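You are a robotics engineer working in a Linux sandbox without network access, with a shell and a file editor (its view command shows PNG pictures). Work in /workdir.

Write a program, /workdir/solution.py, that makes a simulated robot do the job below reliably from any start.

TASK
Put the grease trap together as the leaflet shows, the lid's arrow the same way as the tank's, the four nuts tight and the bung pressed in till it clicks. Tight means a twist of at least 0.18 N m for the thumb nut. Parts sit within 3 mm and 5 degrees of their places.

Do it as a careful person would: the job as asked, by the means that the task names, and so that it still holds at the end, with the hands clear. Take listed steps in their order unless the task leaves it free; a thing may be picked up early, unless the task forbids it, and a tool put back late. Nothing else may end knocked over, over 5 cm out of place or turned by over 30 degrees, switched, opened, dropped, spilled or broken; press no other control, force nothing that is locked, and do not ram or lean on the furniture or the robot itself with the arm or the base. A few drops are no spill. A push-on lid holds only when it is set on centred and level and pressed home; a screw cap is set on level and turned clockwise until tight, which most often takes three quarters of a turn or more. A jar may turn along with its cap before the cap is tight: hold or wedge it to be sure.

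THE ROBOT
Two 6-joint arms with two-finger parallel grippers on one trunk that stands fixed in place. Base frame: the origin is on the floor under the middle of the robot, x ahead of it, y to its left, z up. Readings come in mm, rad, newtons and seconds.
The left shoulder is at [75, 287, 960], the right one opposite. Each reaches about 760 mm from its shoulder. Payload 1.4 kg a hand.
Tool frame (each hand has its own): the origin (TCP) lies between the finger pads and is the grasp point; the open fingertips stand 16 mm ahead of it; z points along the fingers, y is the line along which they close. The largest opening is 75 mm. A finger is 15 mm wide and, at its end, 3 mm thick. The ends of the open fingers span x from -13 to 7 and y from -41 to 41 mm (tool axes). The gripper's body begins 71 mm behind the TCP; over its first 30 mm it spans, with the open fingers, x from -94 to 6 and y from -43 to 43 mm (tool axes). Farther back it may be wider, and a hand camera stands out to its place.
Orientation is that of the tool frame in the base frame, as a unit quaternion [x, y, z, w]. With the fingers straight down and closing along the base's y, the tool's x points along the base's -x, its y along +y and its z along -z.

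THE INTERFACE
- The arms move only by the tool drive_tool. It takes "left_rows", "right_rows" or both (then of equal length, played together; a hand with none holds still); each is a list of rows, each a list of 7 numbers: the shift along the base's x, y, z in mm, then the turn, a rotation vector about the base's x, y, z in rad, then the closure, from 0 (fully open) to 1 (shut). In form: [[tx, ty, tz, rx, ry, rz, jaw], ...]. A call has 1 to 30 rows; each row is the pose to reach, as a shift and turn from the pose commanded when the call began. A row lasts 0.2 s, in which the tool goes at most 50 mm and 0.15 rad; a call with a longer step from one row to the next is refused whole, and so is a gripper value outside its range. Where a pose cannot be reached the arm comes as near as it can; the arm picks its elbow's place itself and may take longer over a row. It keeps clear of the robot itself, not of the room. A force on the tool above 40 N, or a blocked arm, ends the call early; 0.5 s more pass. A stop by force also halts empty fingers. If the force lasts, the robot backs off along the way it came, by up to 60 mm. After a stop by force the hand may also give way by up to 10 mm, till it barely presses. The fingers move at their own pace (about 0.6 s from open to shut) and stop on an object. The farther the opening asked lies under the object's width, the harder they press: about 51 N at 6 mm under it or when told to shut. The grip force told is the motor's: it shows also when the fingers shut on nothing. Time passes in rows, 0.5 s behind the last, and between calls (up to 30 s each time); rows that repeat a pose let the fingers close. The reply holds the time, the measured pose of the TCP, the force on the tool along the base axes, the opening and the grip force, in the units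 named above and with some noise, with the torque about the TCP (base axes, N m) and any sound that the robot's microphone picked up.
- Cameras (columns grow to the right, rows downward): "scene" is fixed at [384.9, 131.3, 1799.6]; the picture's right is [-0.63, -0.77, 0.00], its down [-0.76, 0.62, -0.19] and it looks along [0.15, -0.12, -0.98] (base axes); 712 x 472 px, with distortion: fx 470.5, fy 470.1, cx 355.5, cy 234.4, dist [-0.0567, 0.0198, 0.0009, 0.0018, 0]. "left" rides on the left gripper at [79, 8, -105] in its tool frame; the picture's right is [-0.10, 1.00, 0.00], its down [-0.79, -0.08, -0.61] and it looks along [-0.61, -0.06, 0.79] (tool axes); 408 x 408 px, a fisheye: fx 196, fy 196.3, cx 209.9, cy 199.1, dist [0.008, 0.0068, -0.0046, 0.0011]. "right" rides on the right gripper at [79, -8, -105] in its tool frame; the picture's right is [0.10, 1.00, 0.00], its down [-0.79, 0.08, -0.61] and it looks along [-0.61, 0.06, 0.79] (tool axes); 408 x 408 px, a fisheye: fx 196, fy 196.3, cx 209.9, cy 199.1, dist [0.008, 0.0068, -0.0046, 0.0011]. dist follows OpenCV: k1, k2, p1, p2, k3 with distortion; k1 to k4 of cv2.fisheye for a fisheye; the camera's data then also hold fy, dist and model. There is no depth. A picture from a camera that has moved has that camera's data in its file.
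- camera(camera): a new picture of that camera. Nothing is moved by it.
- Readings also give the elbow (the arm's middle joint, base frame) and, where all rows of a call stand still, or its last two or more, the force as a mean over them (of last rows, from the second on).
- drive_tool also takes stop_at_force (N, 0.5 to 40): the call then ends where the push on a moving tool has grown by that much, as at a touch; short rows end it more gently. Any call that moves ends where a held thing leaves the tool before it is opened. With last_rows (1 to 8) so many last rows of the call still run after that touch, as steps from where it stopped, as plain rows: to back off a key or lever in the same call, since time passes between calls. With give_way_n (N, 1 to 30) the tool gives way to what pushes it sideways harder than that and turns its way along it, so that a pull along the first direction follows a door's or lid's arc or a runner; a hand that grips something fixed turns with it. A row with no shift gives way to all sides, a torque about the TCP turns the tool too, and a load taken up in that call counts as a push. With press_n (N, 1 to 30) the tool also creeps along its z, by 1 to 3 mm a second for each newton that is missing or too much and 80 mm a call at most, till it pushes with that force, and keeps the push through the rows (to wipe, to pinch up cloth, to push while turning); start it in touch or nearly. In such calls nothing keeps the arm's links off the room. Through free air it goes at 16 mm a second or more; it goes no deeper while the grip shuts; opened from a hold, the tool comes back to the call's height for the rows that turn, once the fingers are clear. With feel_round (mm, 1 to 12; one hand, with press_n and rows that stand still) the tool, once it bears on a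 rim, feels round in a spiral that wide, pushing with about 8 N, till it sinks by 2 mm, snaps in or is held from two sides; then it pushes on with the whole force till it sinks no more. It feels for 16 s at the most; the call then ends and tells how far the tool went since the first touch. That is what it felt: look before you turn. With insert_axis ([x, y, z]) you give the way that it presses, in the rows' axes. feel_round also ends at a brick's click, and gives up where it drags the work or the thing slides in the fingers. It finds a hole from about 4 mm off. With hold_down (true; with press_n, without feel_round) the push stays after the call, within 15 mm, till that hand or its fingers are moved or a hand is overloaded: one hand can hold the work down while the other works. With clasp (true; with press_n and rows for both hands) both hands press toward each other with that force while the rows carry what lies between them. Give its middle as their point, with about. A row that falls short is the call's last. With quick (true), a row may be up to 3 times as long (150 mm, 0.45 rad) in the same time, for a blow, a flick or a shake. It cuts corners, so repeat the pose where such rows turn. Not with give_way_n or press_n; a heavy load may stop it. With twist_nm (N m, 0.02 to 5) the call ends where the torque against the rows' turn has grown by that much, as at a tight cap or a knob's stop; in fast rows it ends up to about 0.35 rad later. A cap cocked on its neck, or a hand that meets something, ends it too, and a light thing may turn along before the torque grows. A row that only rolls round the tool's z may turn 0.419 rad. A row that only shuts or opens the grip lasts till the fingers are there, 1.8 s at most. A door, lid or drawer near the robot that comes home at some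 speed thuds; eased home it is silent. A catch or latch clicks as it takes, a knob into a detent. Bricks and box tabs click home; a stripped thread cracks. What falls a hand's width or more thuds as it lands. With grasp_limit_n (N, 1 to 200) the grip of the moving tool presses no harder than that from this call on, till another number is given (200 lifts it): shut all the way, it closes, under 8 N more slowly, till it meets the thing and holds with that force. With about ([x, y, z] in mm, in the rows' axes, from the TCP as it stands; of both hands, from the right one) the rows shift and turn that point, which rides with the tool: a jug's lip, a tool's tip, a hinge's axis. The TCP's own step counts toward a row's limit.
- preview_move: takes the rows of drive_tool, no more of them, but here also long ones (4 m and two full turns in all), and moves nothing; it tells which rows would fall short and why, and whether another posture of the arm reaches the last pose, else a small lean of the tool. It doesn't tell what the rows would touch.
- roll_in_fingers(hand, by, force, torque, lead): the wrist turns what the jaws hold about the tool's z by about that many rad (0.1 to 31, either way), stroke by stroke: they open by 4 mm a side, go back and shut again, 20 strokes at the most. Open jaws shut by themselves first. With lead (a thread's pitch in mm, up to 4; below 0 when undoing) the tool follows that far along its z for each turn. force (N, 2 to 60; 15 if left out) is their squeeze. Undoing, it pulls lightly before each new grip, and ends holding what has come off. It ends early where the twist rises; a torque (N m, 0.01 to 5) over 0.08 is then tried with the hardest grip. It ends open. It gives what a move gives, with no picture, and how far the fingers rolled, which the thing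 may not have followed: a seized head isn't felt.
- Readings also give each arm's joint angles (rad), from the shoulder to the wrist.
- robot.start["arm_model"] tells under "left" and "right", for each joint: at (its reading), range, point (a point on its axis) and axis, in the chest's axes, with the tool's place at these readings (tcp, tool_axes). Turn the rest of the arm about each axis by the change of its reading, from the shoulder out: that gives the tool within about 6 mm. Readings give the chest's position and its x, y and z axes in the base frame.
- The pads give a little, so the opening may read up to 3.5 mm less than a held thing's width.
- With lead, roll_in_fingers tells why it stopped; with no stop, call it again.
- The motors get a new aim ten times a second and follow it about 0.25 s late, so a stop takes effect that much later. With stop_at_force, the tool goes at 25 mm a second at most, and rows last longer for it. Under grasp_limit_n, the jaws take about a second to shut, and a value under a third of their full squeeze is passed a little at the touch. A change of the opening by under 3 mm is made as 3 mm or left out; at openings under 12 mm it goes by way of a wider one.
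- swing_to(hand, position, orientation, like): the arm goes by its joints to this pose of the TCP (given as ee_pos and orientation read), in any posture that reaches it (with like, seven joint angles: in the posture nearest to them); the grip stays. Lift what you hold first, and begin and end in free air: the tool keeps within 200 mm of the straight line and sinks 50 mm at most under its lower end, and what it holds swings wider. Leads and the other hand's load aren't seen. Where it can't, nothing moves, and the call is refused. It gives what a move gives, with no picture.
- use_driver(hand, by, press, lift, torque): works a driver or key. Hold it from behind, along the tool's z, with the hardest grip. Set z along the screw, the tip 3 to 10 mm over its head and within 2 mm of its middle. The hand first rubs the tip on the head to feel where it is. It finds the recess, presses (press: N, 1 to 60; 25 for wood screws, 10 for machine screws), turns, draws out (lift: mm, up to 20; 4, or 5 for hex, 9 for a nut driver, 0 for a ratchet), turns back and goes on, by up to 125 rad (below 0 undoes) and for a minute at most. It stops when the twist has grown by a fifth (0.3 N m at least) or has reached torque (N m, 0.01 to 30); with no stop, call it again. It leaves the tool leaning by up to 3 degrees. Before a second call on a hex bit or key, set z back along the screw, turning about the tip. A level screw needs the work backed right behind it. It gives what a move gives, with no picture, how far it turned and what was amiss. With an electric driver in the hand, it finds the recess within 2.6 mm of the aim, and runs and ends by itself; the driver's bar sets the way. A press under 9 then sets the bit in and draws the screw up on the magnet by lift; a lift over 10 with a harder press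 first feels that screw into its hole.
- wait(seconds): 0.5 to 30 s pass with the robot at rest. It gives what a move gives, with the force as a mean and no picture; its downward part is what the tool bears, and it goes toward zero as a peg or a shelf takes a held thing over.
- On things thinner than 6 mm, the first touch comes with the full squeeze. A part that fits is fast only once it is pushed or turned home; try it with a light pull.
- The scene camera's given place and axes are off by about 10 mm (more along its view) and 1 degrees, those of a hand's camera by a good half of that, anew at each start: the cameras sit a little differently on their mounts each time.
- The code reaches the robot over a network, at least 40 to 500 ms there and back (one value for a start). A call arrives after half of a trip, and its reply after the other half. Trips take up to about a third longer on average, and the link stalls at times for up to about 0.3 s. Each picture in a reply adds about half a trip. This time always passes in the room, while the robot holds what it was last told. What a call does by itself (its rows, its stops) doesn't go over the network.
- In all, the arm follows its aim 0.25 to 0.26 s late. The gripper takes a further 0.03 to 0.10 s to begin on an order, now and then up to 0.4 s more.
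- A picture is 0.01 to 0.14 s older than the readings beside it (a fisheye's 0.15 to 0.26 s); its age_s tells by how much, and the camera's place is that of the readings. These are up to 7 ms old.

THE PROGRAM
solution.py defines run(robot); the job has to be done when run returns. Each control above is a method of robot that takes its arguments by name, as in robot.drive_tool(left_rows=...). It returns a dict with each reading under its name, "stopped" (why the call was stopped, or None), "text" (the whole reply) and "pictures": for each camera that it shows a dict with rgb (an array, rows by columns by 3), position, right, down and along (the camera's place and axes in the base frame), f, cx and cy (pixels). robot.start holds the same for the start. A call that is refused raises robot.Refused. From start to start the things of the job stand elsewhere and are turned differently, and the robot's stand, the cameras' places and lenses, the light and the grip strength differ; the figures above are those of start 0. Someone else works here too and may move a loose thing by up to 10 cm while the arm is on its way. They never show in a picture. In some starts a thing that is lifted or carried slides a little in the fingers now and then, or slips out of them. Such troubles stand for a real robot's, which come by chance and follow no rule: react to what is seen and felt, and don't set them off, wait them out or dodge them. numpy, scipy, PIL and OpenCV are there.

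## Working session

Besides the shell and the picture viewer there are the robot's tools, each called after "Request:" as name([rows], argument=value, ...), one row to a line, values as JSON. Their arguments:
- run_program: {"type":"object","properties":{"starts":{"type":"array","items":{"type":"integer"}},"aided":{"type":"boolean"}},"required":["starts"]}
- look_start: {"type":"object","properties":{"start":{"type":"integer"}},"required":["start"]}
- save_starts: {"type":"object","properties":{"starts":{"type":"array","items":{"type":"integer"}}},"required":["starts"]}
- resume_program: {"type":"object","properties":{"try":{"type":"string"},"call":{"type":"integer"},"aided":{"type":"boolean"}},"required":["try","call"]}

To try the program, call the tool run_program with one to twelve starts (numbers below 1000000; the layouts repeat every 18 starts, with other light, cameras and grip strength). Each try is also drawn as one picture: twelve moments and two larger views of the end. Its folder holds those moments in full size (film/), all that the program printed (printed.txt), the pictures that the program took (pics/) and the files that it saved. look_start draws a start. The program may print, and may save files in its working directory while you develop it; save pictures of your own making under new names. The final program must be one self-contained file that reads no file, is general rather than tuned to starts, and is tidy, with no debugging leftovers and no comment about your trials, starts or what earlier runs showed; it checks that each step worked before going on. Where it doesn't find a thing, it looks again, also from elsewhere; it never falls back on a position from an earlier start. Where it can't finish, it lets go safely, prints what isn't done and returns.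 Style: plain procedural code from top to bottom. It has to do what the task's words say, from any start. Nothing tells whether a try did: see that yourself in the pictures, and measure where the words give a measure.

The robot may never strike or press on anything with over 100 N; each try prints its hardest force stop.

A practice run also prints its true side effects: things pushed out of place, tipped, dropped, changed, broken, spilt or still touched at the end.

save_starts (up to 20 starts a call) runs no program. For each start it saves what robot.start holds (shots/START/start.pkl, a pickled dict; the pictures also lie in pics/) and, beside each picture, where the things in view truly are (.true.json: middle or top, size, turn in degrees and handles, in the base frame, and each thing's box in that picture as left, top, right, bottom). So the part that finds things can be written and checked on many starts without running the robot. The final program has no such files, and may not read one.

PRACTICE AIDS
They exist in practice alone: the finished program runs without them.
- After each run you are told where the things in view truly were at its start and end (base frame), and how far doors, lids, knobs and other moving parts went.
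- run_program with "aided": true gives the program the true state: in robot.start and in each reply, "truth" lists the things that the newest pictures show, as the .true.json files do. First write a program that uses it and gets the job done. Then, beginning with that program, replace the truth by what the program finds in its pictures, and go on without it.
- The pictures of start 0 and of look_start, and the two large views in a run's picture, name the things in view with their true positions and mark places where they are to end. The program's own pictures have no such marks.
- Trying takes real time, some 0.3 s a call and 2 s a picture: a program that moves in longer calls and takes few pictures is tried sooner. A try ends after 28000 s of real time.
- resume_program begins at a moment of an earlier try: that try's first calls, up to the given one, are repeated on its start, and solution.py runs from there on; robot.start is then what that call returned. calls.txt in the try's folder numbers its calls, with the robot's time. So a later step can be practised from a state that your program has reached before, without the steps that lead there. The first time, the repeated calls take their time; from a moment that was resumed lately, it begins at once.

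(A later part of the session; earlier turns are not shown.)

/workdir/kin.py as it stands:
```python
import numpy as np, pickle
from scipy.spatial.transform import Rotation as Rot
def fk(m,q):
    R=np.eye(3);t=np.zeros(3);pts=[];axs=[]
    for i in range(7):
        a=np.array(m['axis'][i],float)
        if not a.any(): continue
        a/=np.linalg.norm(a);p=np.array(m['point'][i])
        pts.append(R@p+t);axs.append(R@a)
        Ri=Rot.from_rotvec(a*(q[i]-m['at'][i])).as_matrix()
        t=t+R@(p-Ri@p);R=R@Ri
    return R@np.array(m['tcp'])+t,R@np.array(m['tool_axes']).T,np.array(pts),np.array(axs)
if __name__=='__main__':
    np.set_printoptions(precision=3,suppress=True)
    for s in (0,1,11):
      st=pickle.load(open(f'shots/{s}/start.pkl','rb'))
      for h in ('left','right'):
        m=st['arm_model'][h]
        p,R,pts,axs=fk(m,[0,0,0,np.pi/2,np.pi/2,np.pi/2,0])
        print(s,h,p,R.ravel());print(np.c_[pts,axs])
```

```bash
cd /workdir; mkdir -p exp; cat > exp/base.py <<'EOF'
import numpy as np, cv2, pickle, time
from scipy.spatial.transform import Rotation as Rot
np.set_printoptions(precision=2,suppress=True,linewidth=200)
LOG=[]
def rotz(a): return Rot.from_rotvec([0,0,a]).as_matrix()
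def roty(a): return Rot.from_rotvec([0,a,0]).as_matrix()
DOWN=np.diag([-1.,1,-1])
def ori(yaw,tilt): return rotz(np.radians(yaw))@roty(-np.radians(tilt))@DOWN
def pose(r,h): return np.array(r[h+'_ee_pos'],float),Rot.from_quat(r[h+'_orientation']).as_matrix()
class S: pass
def init(robot):
    S.robot=robot;S.last=robot.start;S.jaw={'left':0.,'right':0.}
def go(h,p,R,jaw=None,step=35,rstep=0.11,hold=2,**k):
    p0,R0=pose(S.last,h)
    d=np.array(p)-p0;rv=Rot.from_matrix(R@R0.T).as_rotvec()
    if jaw is not None:S.jaw[h]=jaw
    n=int(max(1,np.ceil(np.linalg.norm(d)/step),np.ceil(np.linalg.norm(rv)/rstep)))
    n=min(n,30-hold)
    rows=[[*(d*min(i,n)/n),*(rv*min(i,n)/n),S.jaw[h]] for i in range(1,n+1+hold)]
    t=time.time()
    S.last=S.robot.drive_tool(**{h+'_rows':[[float(x) for x in r] for r in rows]},**k)
    p1,R1=pose(S.last,h)
    print('go',h,np.array(p),'err',p1-p,np.degrees(Rot.from_matrix(R1@R.T).as_rotvec()),'F',S.last[h+'_contact_force'],'stop',S.last['stopped'],'pics',list(S.last.get('pictures',{})),'t',S.last['time_s'])
    return S.last
def snap(c,tag=''):
    r=S.robot.camera(camera=c)
    LOG.append(dict(tag=tag,cam=c,pic=r['pictures'][c],truth=r.get('truth'),read={k:v for k,v in S.last.items() if k not in('pictures','truth')}))
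    return r
def save(): pickle.dump(LOG,open('log.pkl','wb'))
def thing(n): return [t for t in S.robot.start['truth'] if t['name']==n][0] if isinstance(S.robot.start['truth'],list) else None
EOF
cat > exp/e1.py <<'EOF'
def run(robot):
    init(robot)
    print(robot.start['truth'])
    h='left'
    c=np.array([604,667,873.]);u=rotz(np.radians(-30))[:,0];v=rotz(np.radians(-30))[:,1]
    r=go(h,c-190*v+[0,0,130],ori(55,55))
    print(r['text'])
    r=snap(h);print(r.keys(),r['text'])
    for du,dz,dv in((-110,70,-60),(0,70,-60),(110,70,-60),(110,35,-90),(0,35,-90),(-110,35,-90)):
        go(h,c+du*u+dv*v+[0,0,dz+30],ori(55,60));snap(h)
    t=np.array([463,373,0.])
    go(h,t+[0,0,1000],ori(44,10));snap(h)
    go(h,t+[0,0,930],ori(44,0));snap(h)
    u=rotz(np.radians(-46))[:,0];v=rotz(np.radians(-46))[:,1]
    go(h,t+[0,0,910]+v*20,ori(44,20));snap(h)
    go(h,t+[0,0,910]+v*20+u*50,ori(44,20));snap(h)
    go(h,t+[0,0,910]+v*20-u*50,ori(44,20));snap(h)
    go(h,t+[0,0,910],ori(-46,10));snap(h)
    go(h,t+[0,0,910]+u*50,ori(-46,10));snap(h)
    go(h,t+[0,0,910]+u*100,ori(-46,10));snap(h)
    snap('scene')
    save()
EOF
cat exp/base.py exp/e1.py > solution.py
```

```text
(no output)
```

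Request:
run_program(starts=[1], aided=true)

```text
start 1: the program ran to its end; ended at 39 s after 31 calls; force stops 0; side effects: none; picture: runs/003_start1/film.png
truly, at the start (base frame, mm): grease trap tank middle [463.0, 373.0, 818.0], turned -46.0 degrees; perforated screen middle [682.0, 182.0, 797.0], turned -46.0 degrees; arched baffle middle [613.0, 254.0, 798.0], turned -46.0 degrees; low weir middle [648.0, 218.0, 788.0], turned -46.0 degrees; crumb strainer middle [529.0, 137.0, 798.0], turned 44.0 degrees; outlet pipe middle [606.0, 59.0, 792.0], turned -46.0 degrees; trap lid middle [250.0, 531.0, 768.0], turned 44.0 degrees; thumb nut middle [270.0, 360.0, 761.0], turned -46.0 degrees; thumb nut middle [312.0, 317.0, 761.0], turned -46.0 degrees; thumb nut middle [354.0, 274.0, 761.0], turned -46.0 degrees; thumb nut middle [396.0, 231.0, 761.0], turned -46.0 degrees; inspection bung middle [438.0, 188.0, 765.0], turned -46.0 degrees; white parts board middle [433.0, 344.0, 754.0], turned -46.0 degrees; grease trap leaflet middle [604.0, 667.0, 873.0], turned -30.0 degrees; tart middle [200.0, 741.0, 754.0], turned -168.0 degrees
truly, at the end (base frame, mm): grease trap tank middle [463.0, 373.0, 818.0], turned -46.0 degrees; perforated screen middle [682.0, 182.0, 797.0], turned -46.0 degrees; arched baffle middle [613.0, 254.0, 798.0], turned -46.0 degrees; low weir middle [648.0, 218.0, 788.0], turned -46.0 degrees; crumb strainer middle [529.0, 137.0, 798.0], turned 44.0 degrees; outlet pipe middle [606.0, 59.0, 792.0], turned -46.0 degrees; trap lid middle [250.0, 531.0, 768.0], turned 44.0 degrees; thumb nut middle [270.0, 360.0, 761.0], turned -46.0 degrees; thumb nut middle [312.0, 317.0, 761.0], turned -46.0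 degrees; thumb nut middle [354.0, 274.0, 761.0], turned -46.0 degrees; thumb nut middle [396.0, 231.0, 761.0], turned -46.0 degrees; inspection bung middle [438.0, 188.0, 765.0], turned -46.0 degrees; white parts board middle [433.0, 344.0, 754.0], turned -46.0 degrees; grease trap leaflet middle [604.0, 667.0, 873.0], turned -30.0 degrees
 0.789, 0.209, 0.409]
left_contact_force: [-0.6, 0.6, 1.0]
left_mean force: [-1.93, 0.1, 0.54]
left_wrist_torque: [0.03, 0.05, -0.06]
left_opening: 75.0
left_finger_force: 0.0
left_joint angles: [-0.29, 0.279, 0.0, 1.632, 0.391, 2.096, 0.428]
left_elbow: [149.1, 326.9, 1213.8]
right_ee_pos: [396.9, -303.4, 883.4]
right_orientation: [-0.002, 1.0, -0.004, 0.0]
right_contact_force: [-0.5, -0.4, 0.2]
right_mean force: [0.1, -0.01, -0.09]
right_wrist_torque: [-0.01, 0.02, 0.0]
right_opening: 75.0
right_finger_force: 0.1
right_joint angles: [-0.005, 0.468, 0.0, 1.632, 1.042, 1.578, -0.009]
right_elbow: [198.8, -300.9, 1195.8]
left joints allow a turn about the tool's z of: [2.443, -1.571]
chest position: [0.0, 0.1, 959.9]
chest axes: [[1.0, 0.0, 0.0], [0.0, 1.0, 0.0], [0.0, 0.0, 1.0]]
dict_keys(['stopped', 'text', 'taken', 'truth', 'pictures']) taken
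go left [478.74 670.04 973.  ] err [-1.94 -4.04 -6.2 ] [0.14 0.32 0.82] F [-1.8, -1.1, -0.3] stop None pics [] t 6.3
go left [574.   615.04 973.  ] err [2.3  3.66 5.7 ] [ 0.51 -0.87 -0.86] F [-5.0, -1.0, 0.1] stop None pics [] t 8.7
go left [669.26 560.04 973.  ] err [ 0.24  1.26 11.4 ] [ 0.21 -1.29  0.03] F [-5.9, -1.0, -1.2] stop None pics [] t 11.0
go left [654.26 534.06 938.  ] err [  0.44  -0.26 -32.7 ] [-1.19  3.88 -0.05] F [11.0, 3.2, 1.6] stop None pics [] t 13.0
go left [559.   589.06 938.  ] err [ 2.4  -3.06  9.5 ] [ 0.62 -1.15  0.76] F [3.3, 0.7, 0.1] stop None pics [] t 15.4
go left [463.74 644.06 938.  ] err [-0.14  0.54  1.8 ] [-0.32 -0.35 -0.13] F [1.8, 2.2, -0.6] stop None pics [] t 17.7
go left [ 463.  373. 1000.] err [-1.7  3.2  8.2] [ 0.9  -0.91  0.16] F [-1.5, 0.0, -0.8] stop None pics [] t 21.1
go left [463. 373. 930.] err [ 0.8 -3.3  2.3] [ 0.04 -0.11 -0.06] F [-1.8, -1.5, 1.4] stop None pics [] t 23.2
go left [477.39 386.89 910.  ] err [-0.89  2.01 -9.5 ] [-1.32  1.09 -0.  ] F [3.2, 0.7, 0.4] stop None pics [] t 25.6
go left [512.12 350.93 910.  ] err [-0.62 -0.53  7.1 ] [ 0.29 -1.24 -0.27] F [-4.0, 0.1, -1.2] stop None pics [] t 27.5
go left [442.65 422.86 910.  ] err [ 2.35 -1.06 -4.7 ] [0.38 0.98 0.55] F [1.5, -0.4, -0.9] stop None pics [] t 29.7
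go left [463. 373. 910.] err [-2.   3.   3.5] [-0.21 -0.12  0.49] F [-3.4, -0.3, -0.3] stop None pics [] t 34.2
go left [497.73 337.03 910.  ] err [ 0.87 -2.13  1.  ] [-0.7  -0.33 -0.66] F [-5.1, -0.3, -0.8] stop None pics [] t 36.3
go left [532.47 301.07 910.  ] err [0.73 0.13 1.4 ] [-0.17 -0.16 -0.23] F [-6.9, 0.6, -1.0] stop None pics [] t 38.2
```

```bash
cd /workdir; ls runs/003_start1 runs/003_start1/*/; cat runs/003_start1/calls.txt | head; python3 -c "
import pickle,cv2,numpy as np
L=pickle.load(open('runs/003_start1/log.pkl','rb'))
ims=[cv2.rotate(l['pic']['rgb'][:,:,::-1].copy(),cv2.ROTATE_180) for l in L[1:7]]
im=np.vstack([np.hstack(ims[i:i+3]) for i in (0,3)])
cv2.imwrite('v/a.png',cv2.resize(im,None,fx=1.6,fy=1.6,interpolation=cv2.INTER_CUBIC))
ims=[l['pic']['rgb'][:,:,::-1].copy() for l in L[8:15]]
ims=ims[:1]+ims[2:]
im=np.vstack([np.hstack(ims[i:i+3]) for i in (0,3)])
cv2.imwrite('v/b.png',cv2.resize(im,None,fx=1.6,fy=1.6,interpolation=cv2.INTER_CUBIC))
print(L[8]['truth'])
"
```

```text
runs/003_start1:
calls.txt
film
film.png
log.pkl
pics
printed.txt
solution.py

runs/003_start1/film/:
00_0s.png
01_6s.png
02_6s.png
03_11s.png
04_18s.png
05_23s.png
06_23s.png
07_30s.png
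08_36s.png
09_39s.png
10_39s.png
11_39s.png

runs/003_start1/pics/:
000_left.json
000_left.png
000_right.json
000_right.png
000_scene.json
000_scene.png
002_left.json
002_left.png
005_left.json
005_left.png
007_left.json
007_left.png
009_left.json
009_left.png
012_left.json
012_left.png
014_left.json
014_left.png
017_left.json
017_left.png
019_left.json
019_left.png
022_left.json
022_left.png
024_left.json
024_left.png
026_left.json
026_left.png
029_left.json
029_left.png
031_left.json
031_left.png
034_left.json
034_left.png
036_left.json
036_left.png
037_scene.json
037_scene.png
1 3.7 s drive_tool
2 4.0 s camera
3 6.3 s drive_tool
4 6.5 s camera
5 8.7 s drive_tool
6 8.9 s camera
7 11.0 s drive_tool
8 11.3 s camera
9 13.0 s drive_tool
10 13.2 s camera
[{'name': 'grease trap tank', 'centre': [463.0, 373.0, 818.0], 'size': [264.0, 172.0, 132.0], 'yaw': -46.0, 'tilt': 0, 'foot_top_z': [752.0, 884.0]}, {'name': 'perforated screen', 'centre': [682.0, 182.0, 797.0], 'size': [3.0, 122.0, 90.0], 'yaw': -46.0, 'tilt': 0, 'foot_top_z': [752.0, 842.0]}, {'name': 'arched baffle', 'centre': [613.0, 254.0, 798.0], 'size': [3.0, 122.0, 92.0], 'yaw': -46.0, 'tilt': 0, 'foot_top_z': [752.0, 844.0]}, {'name': 'low weir', 'centre': [648.0, 218.0, 788.0], 'size': [3.0, 122.0, 72.0], 'yaw': -46.0, 'tilt': 0, 'foot_top_z': [752.0, 824.0]}, {'name': 'crumb strainer', 'centre': [529.0, 137.0, 798.0], 'size': [58.0, 116.0, 92.0], 'yaw': 44.0, 'tilt': 0, 'foot_top_z': [752.0, 844.0]}, {'name': 'outlet pipe', 'centre': [606.0, 59.0, 792.0], 'size': [28.0, 28.0, 80.0], 'yaw': -46.0, 'tilt': 0, 'foot_top_z': [752.0, 832.0]}, {'name': 'trap lid', 'centre': [250.0, 531.0, 768.0], 'size': [244.0, 172.0, 32.0], 'yaw': 44.0, 'tilt': 0, 'foot_top_z': [752.0, 784.0]}, {'name': 'thumb nut', 'centre': [270.0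, 360.0, 761.0], 'size': [28.0, 28.0, 18.0], 'yaw': -46.0, 'tilt': 0, 'foot_top_z': [752.0, 770.0]}, {'name': 'thumb nut', 'centre': [312.0, 317.0, 761.0], 'size': [28.0, 28.0, 18.0], 'yaw': -46.0, 'tilt': 0, 'foot_top_z': [752.0, 770.0]}, {'name': 'thumb nut', 'centre': [354.0, 274.0, 761.0], 'size': [28.0, 28.0, 18.0], 'yaw': -46.0, 'tilt': 0, 'foot_top_z': [752.0, 770.0]}, {'name': 'thumb nut', 'centre': [396.0, 231.0, 761.0], 'size': [28.0, 28.0, 18.0], 'yaw': -46.0, 'tilt': 0, 'foot_top_z': [752.0, 770.0]}, {'name': 'inspection bung', 'centre': [438.0, 188.0, 765.0], 'size': [30.0, 30.0, 24.0], 'yaw': -46.0, 'tilt': 0, 'foot_top_z': [753.0, 777.0]}, {'name': 'white parts board', 'centre': [433.0, 344.0, 754.0], 'size': [720.0, 280.0, 28.0], 'yaw': -46.0, 'tilt': 0, 'foot_top_z': [740.0, 768.0]}, {'name': 'grease trap leaflet', 'centre': [604.0, 667.0, 873.0], 'size': [420.0, 193.0, 265.0], 'yaw': -30.0, 'tilt': 0, 'foot_top_z': [740.0, 1005.0]}]
```

View /workdir/v/a.png

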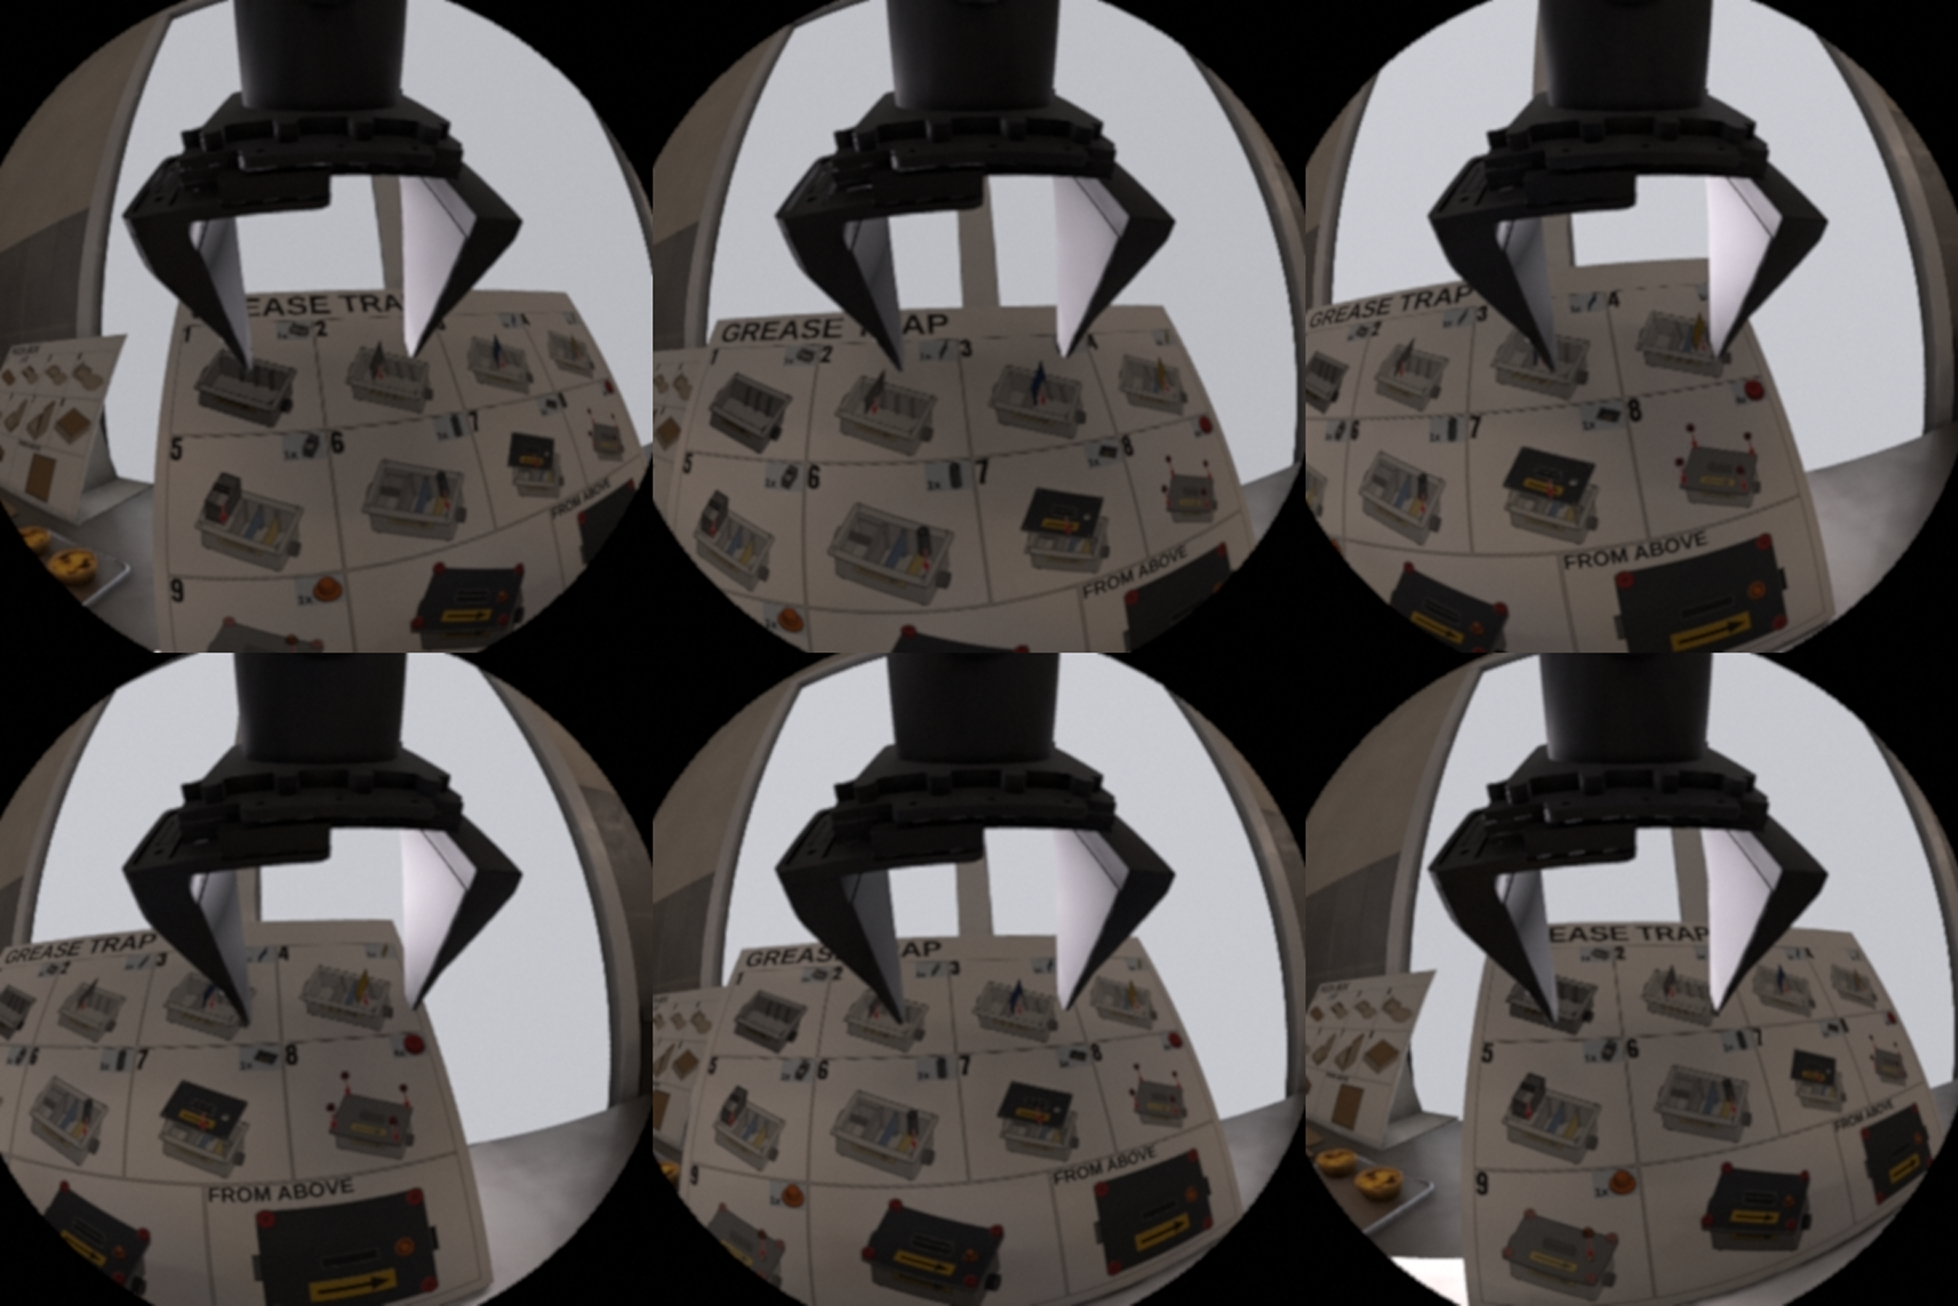

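View /workdir/v/b.png

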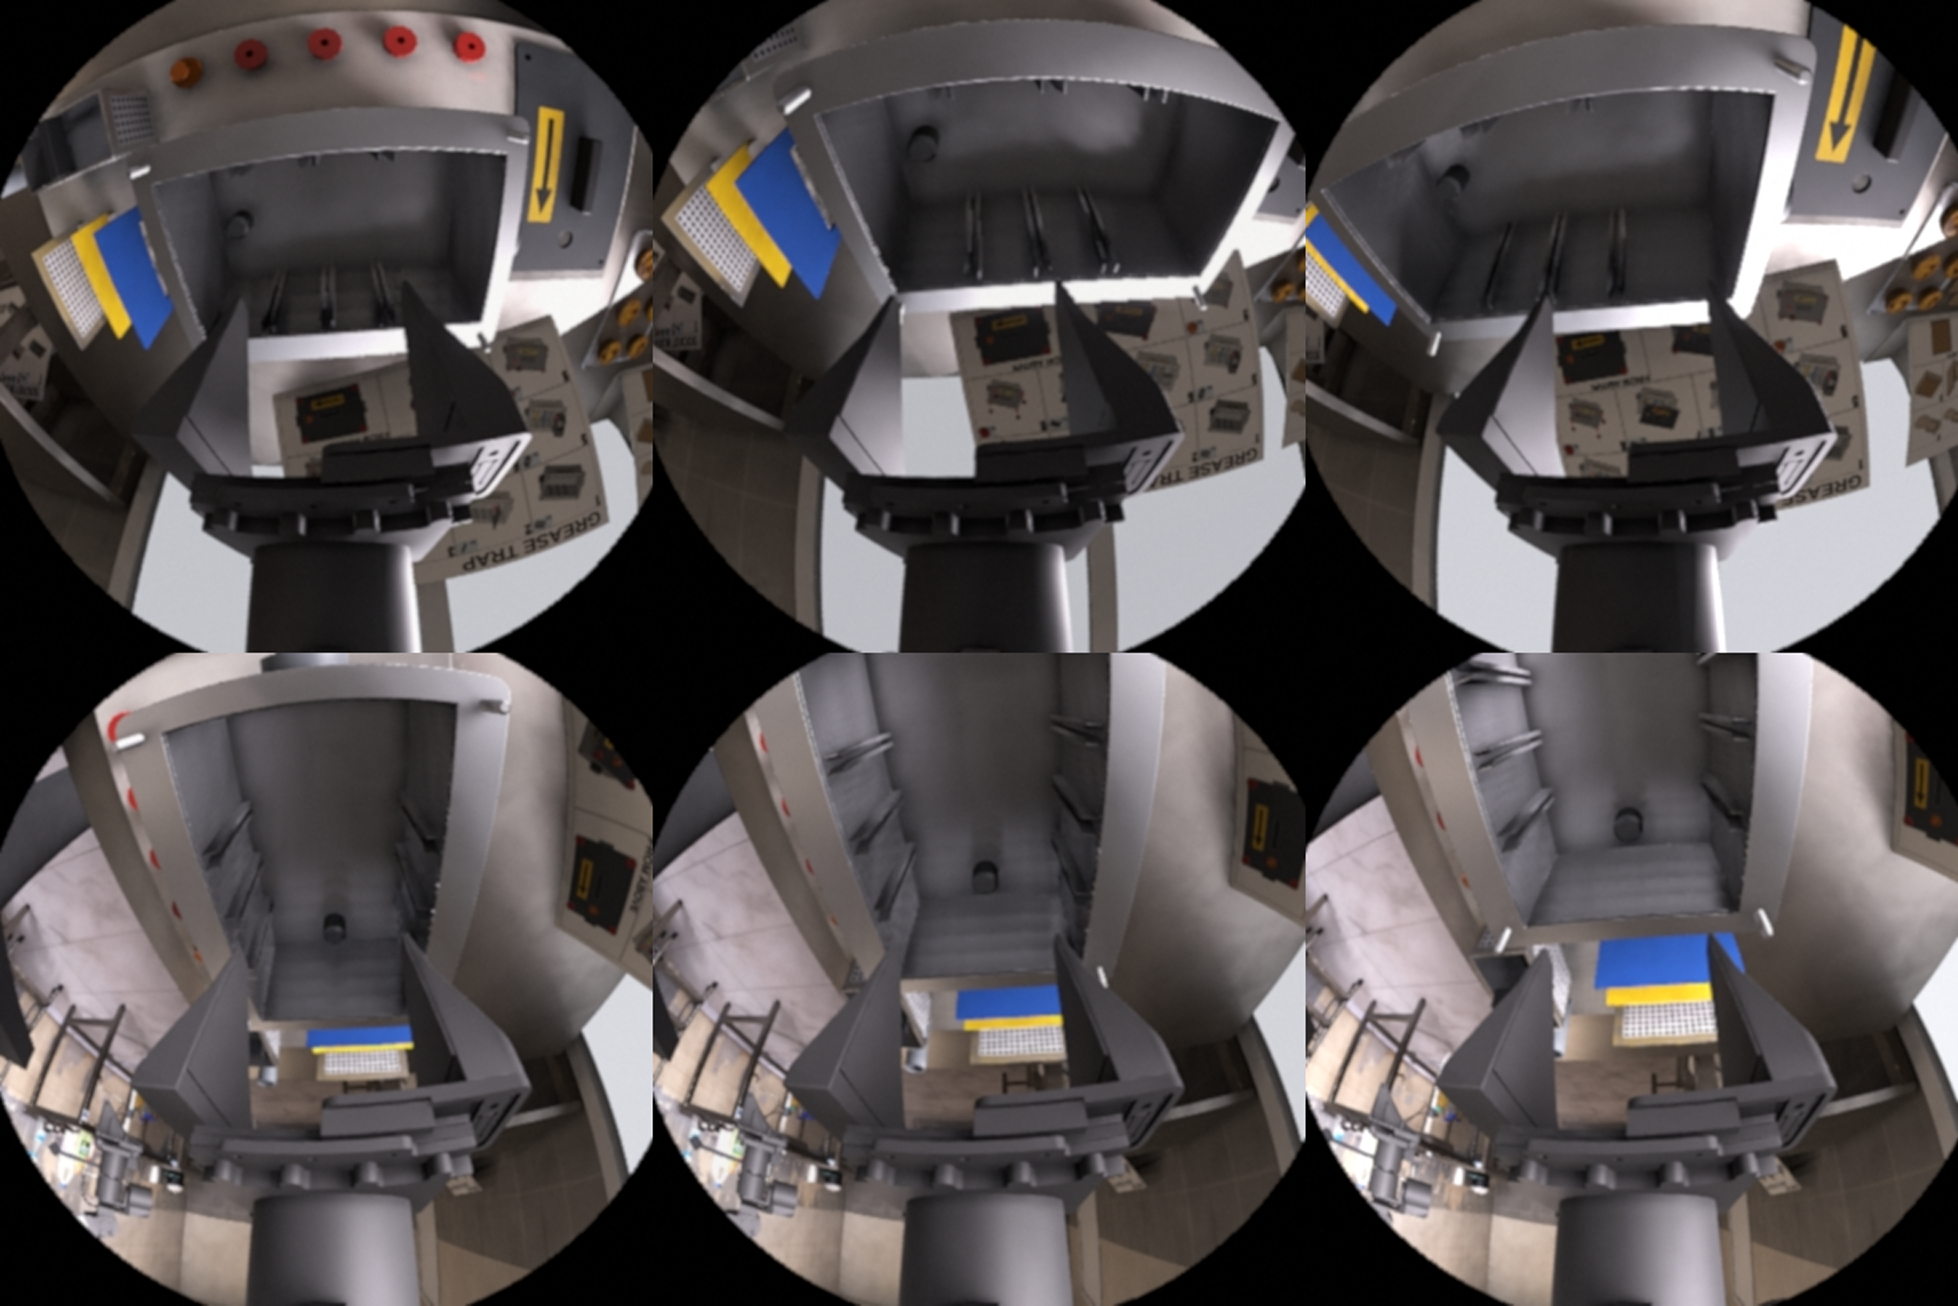

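View /workdir/runs/003_start1/film.png

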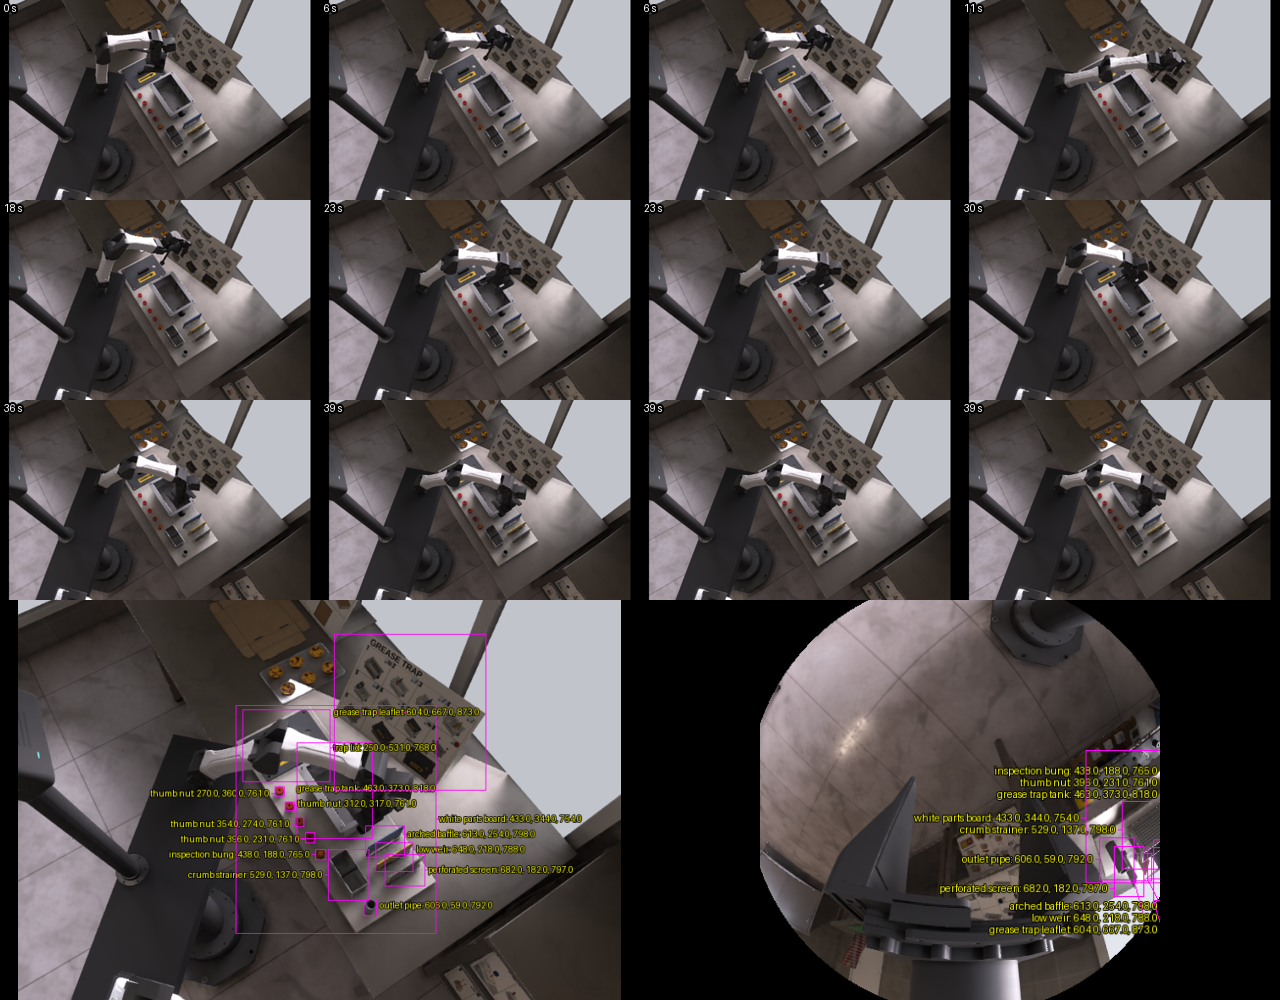

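```bash
cd /workdir; python3 -c "
import pickle,cv2,numpy as np
L=pickle.load(open('runs/003_start1/log.pkl','rb'))
def cr(i,x,y,w=50):
    im=cv2.rotate(L[i]['pic']['rgb'][:,:,::-1].copy(),cv2.ROTATE_180)[y-w:y+w,x-w:x+w].astype(float)
    im=np.clip((im-im.min())/(np.percentile(im,99)-im.min()),0,1)*255
    return cv2.resize(im.astype(np.uint8),None,fx=5,fy=5,interpolation=cv2.INTER_LANCZOS4)
a=[cr(2,145,250),cr(2,240,250),cr(4,220,210)]
b=[cr(1,155,320),cr(2,150,340),cr(3,152,305)]
cv2.imwrite('v/a.png',np.vstack([np.hstack(a),np.hstack(b)]))
"; head -c 1500 runs/003_start1/printed.txt | tail -c 300; python3 -c "
import cv2;print(cv2.imread('/workdir/runs/003_start1/film/11_39s.png').shape)"
```

```text
': [28.0, 28.0, 18.0], 'yaw': -46.0, 'tilt': 0, 'foot_top_z': [752.0, 770.0]}, {'name': 'thumb nut', 'centre': [354.0, 274.0, 761.0], 'size': [28.0, 28.0, 18.0], 'yaw': -46.0, 'tilt': 0, 'foot_top_z': [752.0, 770.0]}, {'name': 'thumb nut', 'centre': [396.0, 231.0, 761.0], 'size': [28.0, 28.0, 18.0],(400, 640, 3)
```

View /workdir/v/a.png

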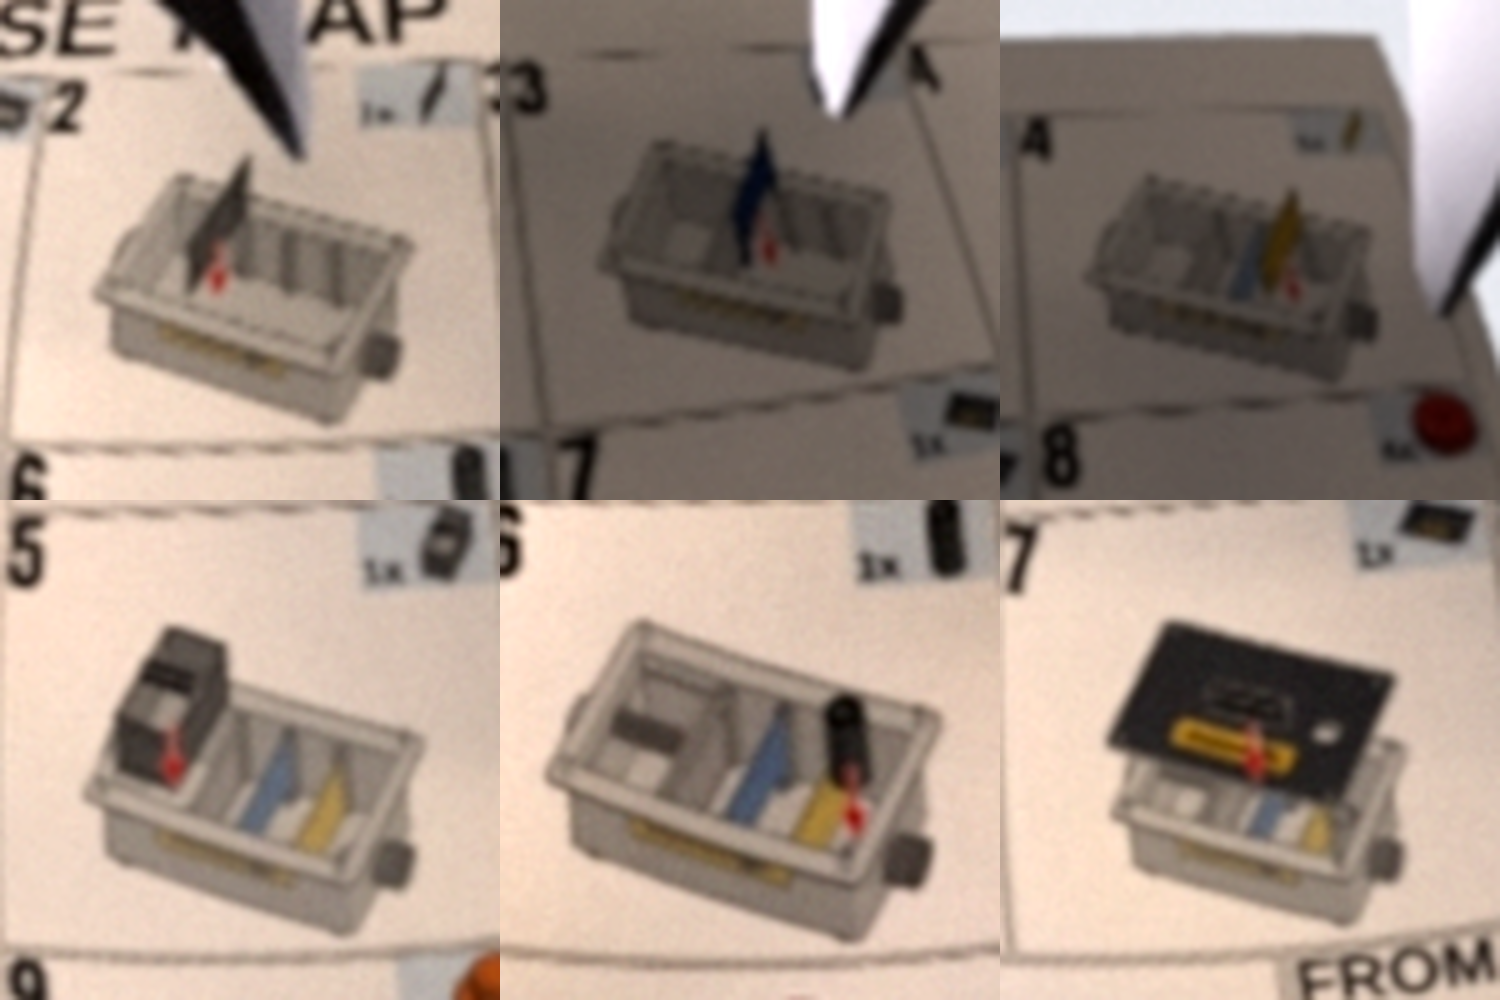

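```bash
cd /workdir; cat > exp/kin2.py <<'EOF'
import numpy as np
from scipy.spatial.transform import Rotation as Rot
SIDE={'left':1.,'right':-1.}
LOW=np.array([-2.58309,-1.53589,0.03491,-1.53589,0.03491,-2.05949])
HIGH=np.array([3.01942,2.05949,3.05433,1.53589,3.10669,2.05949])
def rx(a):c,s=np.cos(a),np.sin(a);return np.array([[1,0,0],[0,c,-s],[0,s,c]])
def ry(a):c,s=np.cos(a),np.sin(a);return np.array([[c,0,s],[0,1,0],[-s,0,c]])
def rz(a):c,s=np.cos(a),np.sin(a);return np.array([[c,-s,0],[s,c,0],[0,0,1]])
def fk(h,q,full=False):
    s=SIDE[h];R=rz(-s*q[0]);p0=np.array([60,300*s,960.]);p=p0+R@[20,0,0];P=[p0,p];A=[np.array([0,0,-s]),R[:,1]]
    R=R@ry(q[1]);p=p+R@[0,0,264];P.append(p);A.append(R[:,1])
    R=R@ry(q[2]-np.pi/2);p=p+R@[245,0,60];P.append(p);A.append(R[:,1])
    R=R@ry(q[3]-np.pi/2);p=p+R@[0,0,-74];P.append(p);A.append(s*R[:,0])
    R=R@rx(s*(q[4]-np.pi/2));P.append(p);A.append(s*R[:,2])
    R=R@rz(s*q[5]);p=p+R@[-44,0,-166.3];R=R@np.diag([-1.,1,-1])
    return (p,R,np.array(P),np.array(A)) if full else (p,R)
def ik(h,p,R):
    s=SIDE[h];w=p-R@[44,0,166.3]-[60,300*s,960.]
    az=np.arctan2(w[1],w[0]);M=rz(-az)@R@np.diag([-1.,1,-1])
    b=np.arcsin(-np.clip(M[1,2],-1,1));pit=np.arctan2(M[0,2],M[2,2]);c=np.arctan2(M[1,0],M[1,1])
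    x=np.hypot(w[0],w[1])-20+74*np.sin(pit);z=w[2]+74*np.cos(pit)
    d=np.hypot(x,z);L=np.hypot(245,60)
    e=np.arccos(np.clip((d*d-264**2-L*L)/(2*264*L),-1,1))
    q2=np.arctan2(x,z)-np.arctan2(L*np.sin(e),264+L*np.cos(e));q3=e+np.arctan2(60,245)
    return np.array([-s*az,q2,q3,pit+np.pi-q2-q3,s*b+np.pi/2,s*c]),d
def jq(r,h): return np.array(r[h+'_joint angles'])[[0,1,3,4,5,6]]
EOF
python3 -c "
import sys;sys.path.insert(0,'exp')
from kin2 import *
import pickle
np.set_printoptions(precision=3,suppress=True)
L=pickle.load(open('runs/003_start1/log.pkl','rb'))
for l in L[:15:3]:
  r=l['read']
  for h in SIDE:
    q=jq(r,h);p,R=fk(h,q);print(h,p-r[h+'_ee_pos'],Rot.from_matrix(R@Rot.from_quat(r[h+'_orientation']).as_matrix().T).as_rotvec(),ik(h,p,R)[0]-q)
import kin
m=pickle.load(open('shots/0/start.pkl','rb'))['arm_model']['right']
q=np.array([.3,.4,1.2,.5,1.1,-.7]);print(fk('right',q),kin.fk(m,np.insert(q,2,0))[:2],ik('right',*fk('right',q)))
"
cat > exp/e2.py <<'EOF'
def run(robot):
    init(robot)
    h='left'
    pc,Rc=pose(robot.start,h);qc=ik(h,pc,Rc)[0]
    D=[]
    def play(qs,tag):
        nonlocal pc,Rc,qc
        rows=[]
        for q in qs:
            p,R=fk(h,q);rows.append([*map(float,p-pc),*map(float,Rot.from_matrix(R@Rc.T).as_rotvec()),0.])
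        r=robot.drive_tool(left_rows=rows);pc,Rc,qc=p,R,qs[-1]
        qm=ik(h,*pose(r,h))[0]
        print(tag,'cmd',np.round(1000*(qc-q0)),'got',np.round(1000*(jq(r,h)-q0)),np.round(1000*(qm-q0),1),'dp',pose(r,h)[0]-fk(h,q0)[0],r['left_contact_force'],r['left_wrist_torque'],r['time_s'])
        S.last=r
    q0=ik(h,np.array([463,373,930.]),ori(44,20))[0]
    play([qc+(q0-qc)*min(i,14)/14 for i in range(1,16)],'start')
    for k in list(range(1,8))+list(range(6,-9,-1))+list(range(-7,1)):
        play([q0+0.005*k],'step')
    r=robot.wait(seconds=3);print(r['text'])
    for a in (0.05,0.04,0.03):
      for sg in (1,-1):
        play([q0+sg*0.04*np.array([1,-1,1,-1,1,1])],'away')
        play([q0+sg*a*(-1)**i*(1-i/12)*np.array([.5,.5,-.5,1,1,1]) for i in range(13)]+[q0],'dither %g'%a)
    for sg in (1,-1):
        play([q0+sg*0.04*np.array([1,-1,1,-1,1,1])],'away')
        play([q0+sg*0.04*(-1)**(i//2)*(1-(i//2)/12)*np.array([.5,.5,-.5,1,1,1]) for i in range(26)]+[q0],'slow dither')
EOF
cat exp/base.py exp/kin2.py exp/e2.py > solution.py
```

```text
left [-0.36  -0.082 -0.508] [ 0.001 -0.     0.001] [-0.  0.  0.  0.  0. -0.]
right [-0.14   0.122  0.043] [ 0.001  0.    -0.   ] [ 0. -0.  0.  0.  0.  0.]
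left [ 0.186 -0.072 -0.197] [-0.     0.001 -0.001] [-0. -0.  0. -0.  0.  0.]
right [-0.14  -0.178  0.043] [ 0.001  0.    -0.   ] [ 0. -0.  0.  0.  0.  0.]
left [ 0.614 -0.197  0.526] [ 0.001 -0.    -0.002] [ 0.  0. -0.  0.  0. -0.]
right [-0.14   0.022 -0.057] [ 0.001  0.    -0.   ] [ 0. -0.  0.  0.  0.  0.]
left [ 0.114 -0.575 -0.196] [-0.    -0.001 -0.001] [ 0.  0. -0.  0.  0.  0.]
right [-0.14   0.022 -0.057] [ 0.001  0.    -0.   ] [ 0. -0.  0.  0.  0.  0.]
left [ 0.295 -0.188  0.333] [ 0.001 -0.001 -0.   ] [-0. -0.  0. -0.  0. -0.]
right [-0.24   0.022 -0.057] [ 0.001  0.    -0.   ] [ 0. -0.  0.  0.  0.  0.]
(array([ 575.743,  -87.945, 1108.259]), array([[ 0.042, -0.798,  0.601],
       [-0.588,  0.467,  0.661],
       [-0.808, -0.381, -0.45 ]])) (array([575.713, -87.861, 148.263]), array([[ 0.042, -0.798,  0.601],
       [-0.588,  0.467,  0.661],
       [-0.808, -0.381, -0.45 ]])) (array([ 0.3,  0.4,  1.2,  0.5,  1.1, -0.7]), np.float64(457.95479838357875))
```

Request:
run_program(starts=[1], aided=true)

```text
start 1: the program ran to its end; ended at 79 s after 48 calls; force stops 0; side effects: none; picture: runs/004_start1/film.png
truly, at the start (base frame, mm): grease trap tank middle [463.0, 373.0, 818.0], turned -46.0 degrees; perforated screen middle [682.0, 182.0, 797.0], turned -46.0 degrees; arched baffle middle [613.0, 254.0, 798.0], turned -46.0 degrees; low weir middle [648.0, 218.0, 788.0], turned -46.0 degrees; crumb strainer middle [529.0, 137.0, 798.0], turned 44.0 degrees; outlet pipe middle [606.0, 59.0, 792.0], turned -46.0 degrees; trap lid middle [250.0, 531.0, 768.0], turned 44.0 degrees; thumb nut middle [270.0, 360.0, 761.0], turned -46.0 degrees; thumb nut middle [312.0, 317.0, 761.0], turned -46.0 degrees; thumb nut middle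 [354.0, 274.0, 761.0], turned -46.0 degrees; thumb nut middle [396.0, 231.0, 761.0], turned -46.0 degrees; inspection bung middle [438.0, 188.0, 765.0], turned -46.0 degrees; white parts board middle [433.0, 344.0, 754.0], turned -46.0 degrees; grease trap leaflet middle [604.0, 667.0, 873.0], turned -30.0 degrees; tart middle [200.0, 741.0, 754.0], turned -168.0 degrees
truly, at the end (base frame, mm): grease trap tank middle [463.0, 373.0, 818.0], turned -46.0 degrees; perforated screen middle [682.0, 182.0, 797.0], turned -46.0 degrees; arched baffle middle [613.0, 254.0, 798.0], turned -46.0 degrees; low weir middle [648.0, 218.0, 788.0], turned -46.0 degrees; crumb strainer middle [529.0, 137.0, 798.0], turned 44.0 degrees; outlet pipe middle [606.0, 59.0, 792.0], turned -46.0 degrees; trap lid middle [250.0, 531.0, 768.0], turned 44.0 degrees; thumb nut middle [270.0, 360.0, 761.0], turned -46.0 degrees; thumb nut middle [312.0, 317.0, 761.0], turned -46.0 degrees; thumb nut middle [354.0, 274.0, 761.0], turned -46.0 degrees; thumb nut middle [396.0, 231.0, 761.0], turned -46.0 degrees; inspection bung middle [438.0, 188.0, 765.0], turned -46.0 degrees; white parts board middle [433.0, 344.0, 754.0], turned -46.0 degrees; grease trap leaflet middle [604.0, 667.0, 873.0], turned -30.0 degrees
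. 0. 0.] got [-2. -2.  4. -4. -2. -4.] [-0.  -2.   3.9 -4.3 -0.4 -4.5] dp [-0.1  0.1 -0.2] [-1.1, -0.1, -1.0] [0.04, 0.02, 0.01] 41.4
away cmd [-40.  40. -40.  40. -40. -40.] got [-35.  26. -28.  33. -35. -37.] [-34.3  27.3 -27.9  33.2 -34.2 -35.7] dp [-4.  9. -4.] [-2.5, -0.8, -0.8] [0.04, -0.02, 0.0] 42.4
dither 0.05 cmd [0. 0. 0. 0. 0. 0.] got [0. 5. 2. 0. 2. 3.] [-0.   5.   1.7  0.3  2.8  2.4] dp [-0.7  0.3 -2.4] [1.4, 0.1, 0.4] [0.02, 0.04, 0.0] 46.0
away cmd [ 40. -40.  40. -40.  40.  40.] got [ 33. -23.  30. -30.  28.  34.] [ 32.7 -21.8  30.4 -29.2  27.3  35.3] dp [ 2.  -9.9  1.1] [2.4, 1.1, -0.2] [-0.04, 0.02, -0.08] 47.0
dither 0.04 cmd [0. 0. 0. 0. 0. 0.] got [ 2. -5.  7.  0.  2. -1.] [ 1.5 -5.   8.4 -1.1  1.7 -0.2] dp [-1.8 -0.6 -0.4] [-2.9, -0.4, -0.5] [-0.02, -0.01, 0.01] 50.5
away cmd [-40.  40. -40.  40. -40. -40.] got [-37.  28. -28.  33. -35. -37.] [-36.9  27.7 -28.   32.8 -34.7 -36.4] dp [-4.1 10.  -4.1] [-4.0, -1.5, -1.8] [0.03, -0.03, 0.06] 51.5
dither 0.04 cmd [0. 0. 0. 0. 0. 0.] got [ 0.  7. -0. -4. -2. -1.] [-0.7  6.8  0.1 -3.6 -3.4 -2.3] dp [ 0.6 -0.1 -2.6] [3.3, 0.1, 0.4] [-0.02, -0.02, 0.04] 55.1
away cmd [ 40. -40.  40. -40.  40.  40.] got [ 33. -24.  30. -30.  31.  36.] [ 34.2 -23.9  30.1 -30.1  30.9  36.6] dp [ 2.4 -9.9  2.1] [2.2, -0.5, 0.3] [-0.03, 0.01, -0.06] 56.0
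dither 0.03 cmd [0. 0. 0. 0. 0. 0.] got [ 0. -7.  5.  1. -0. -1.] [-0.3 -4.4  4.   2.3 -0.5  0.2] dp [-1.5 -0.2  0.5] [-2.6, -0.3, -0.9] [0.02, -0.02, -0.03] 59.6
away cmd [-40.  40. -40.  40. -40. -40.] got [-37.  26. -26.  31. -35. -36.] [-35.4  27.6 -26.8  31.5 -36.3 -34.7] dp [-3.9  9.1 -4.4] [-2.6, -1.2, -1.3] [0.04, -0.06, 0.03] 60.6
dither 0.03 cmd [0. 0. 0. 0. 0. 0.] got [ 0.  7. -0.  0.  4.  1.] [ 0.6 10.  -2.2  1.1  2.1  0.7] dp [ 0.   0.1 -3.3] [1.2, 0.6, -1.1] [0.03, -0.02, 0.0] 64.2
away cmd [ 40. -40.  40. -40.  40.  40.] got [ 33. -21.  28. -28.  30.  32.] [ 34.1 -21.3  28.2 -29.8  27.7  32.5] dp [  2.7 -10.2   1.6] [1.6, 0.3, 0.6] [-0.03, 0.04, -0.05] 65.1
slow dither cmd [0. 0. 0. 0. 0. 0.] got [-2.  4.  4. -4.  2. -3.] [-0.2  3.4  4.7 -3.5  2.5 -2.5] dp [-0.7  0.5 -2.5] [1.2, 0.6, 0.2] [-0.01, -0.01, -0.01] 71.3
away cmd [-40.  40. -40.  40. -40. -40.] got [-35.  18. -16.  22. -31. -32.] [-33.5  17.6 -14.6  22.2 -32.1 -31.4] dp [-4.5  8.8 -3.6] [-4.5, -1.7, -2.2] [0.02, -0.02, 0.05] 72.3
slow dither cmd [0. 0. 0. 0. 0. 0.] got [ 0.  0. -0.  1. -0.  1.] [ 0.4 -0.7 -0.3  1.   0.1  0.6] dp [-0.1 -0.2  0.3] [-0.6, -0.1, -0.2] [-0.01, 0.03, 0.0] 78.4
```

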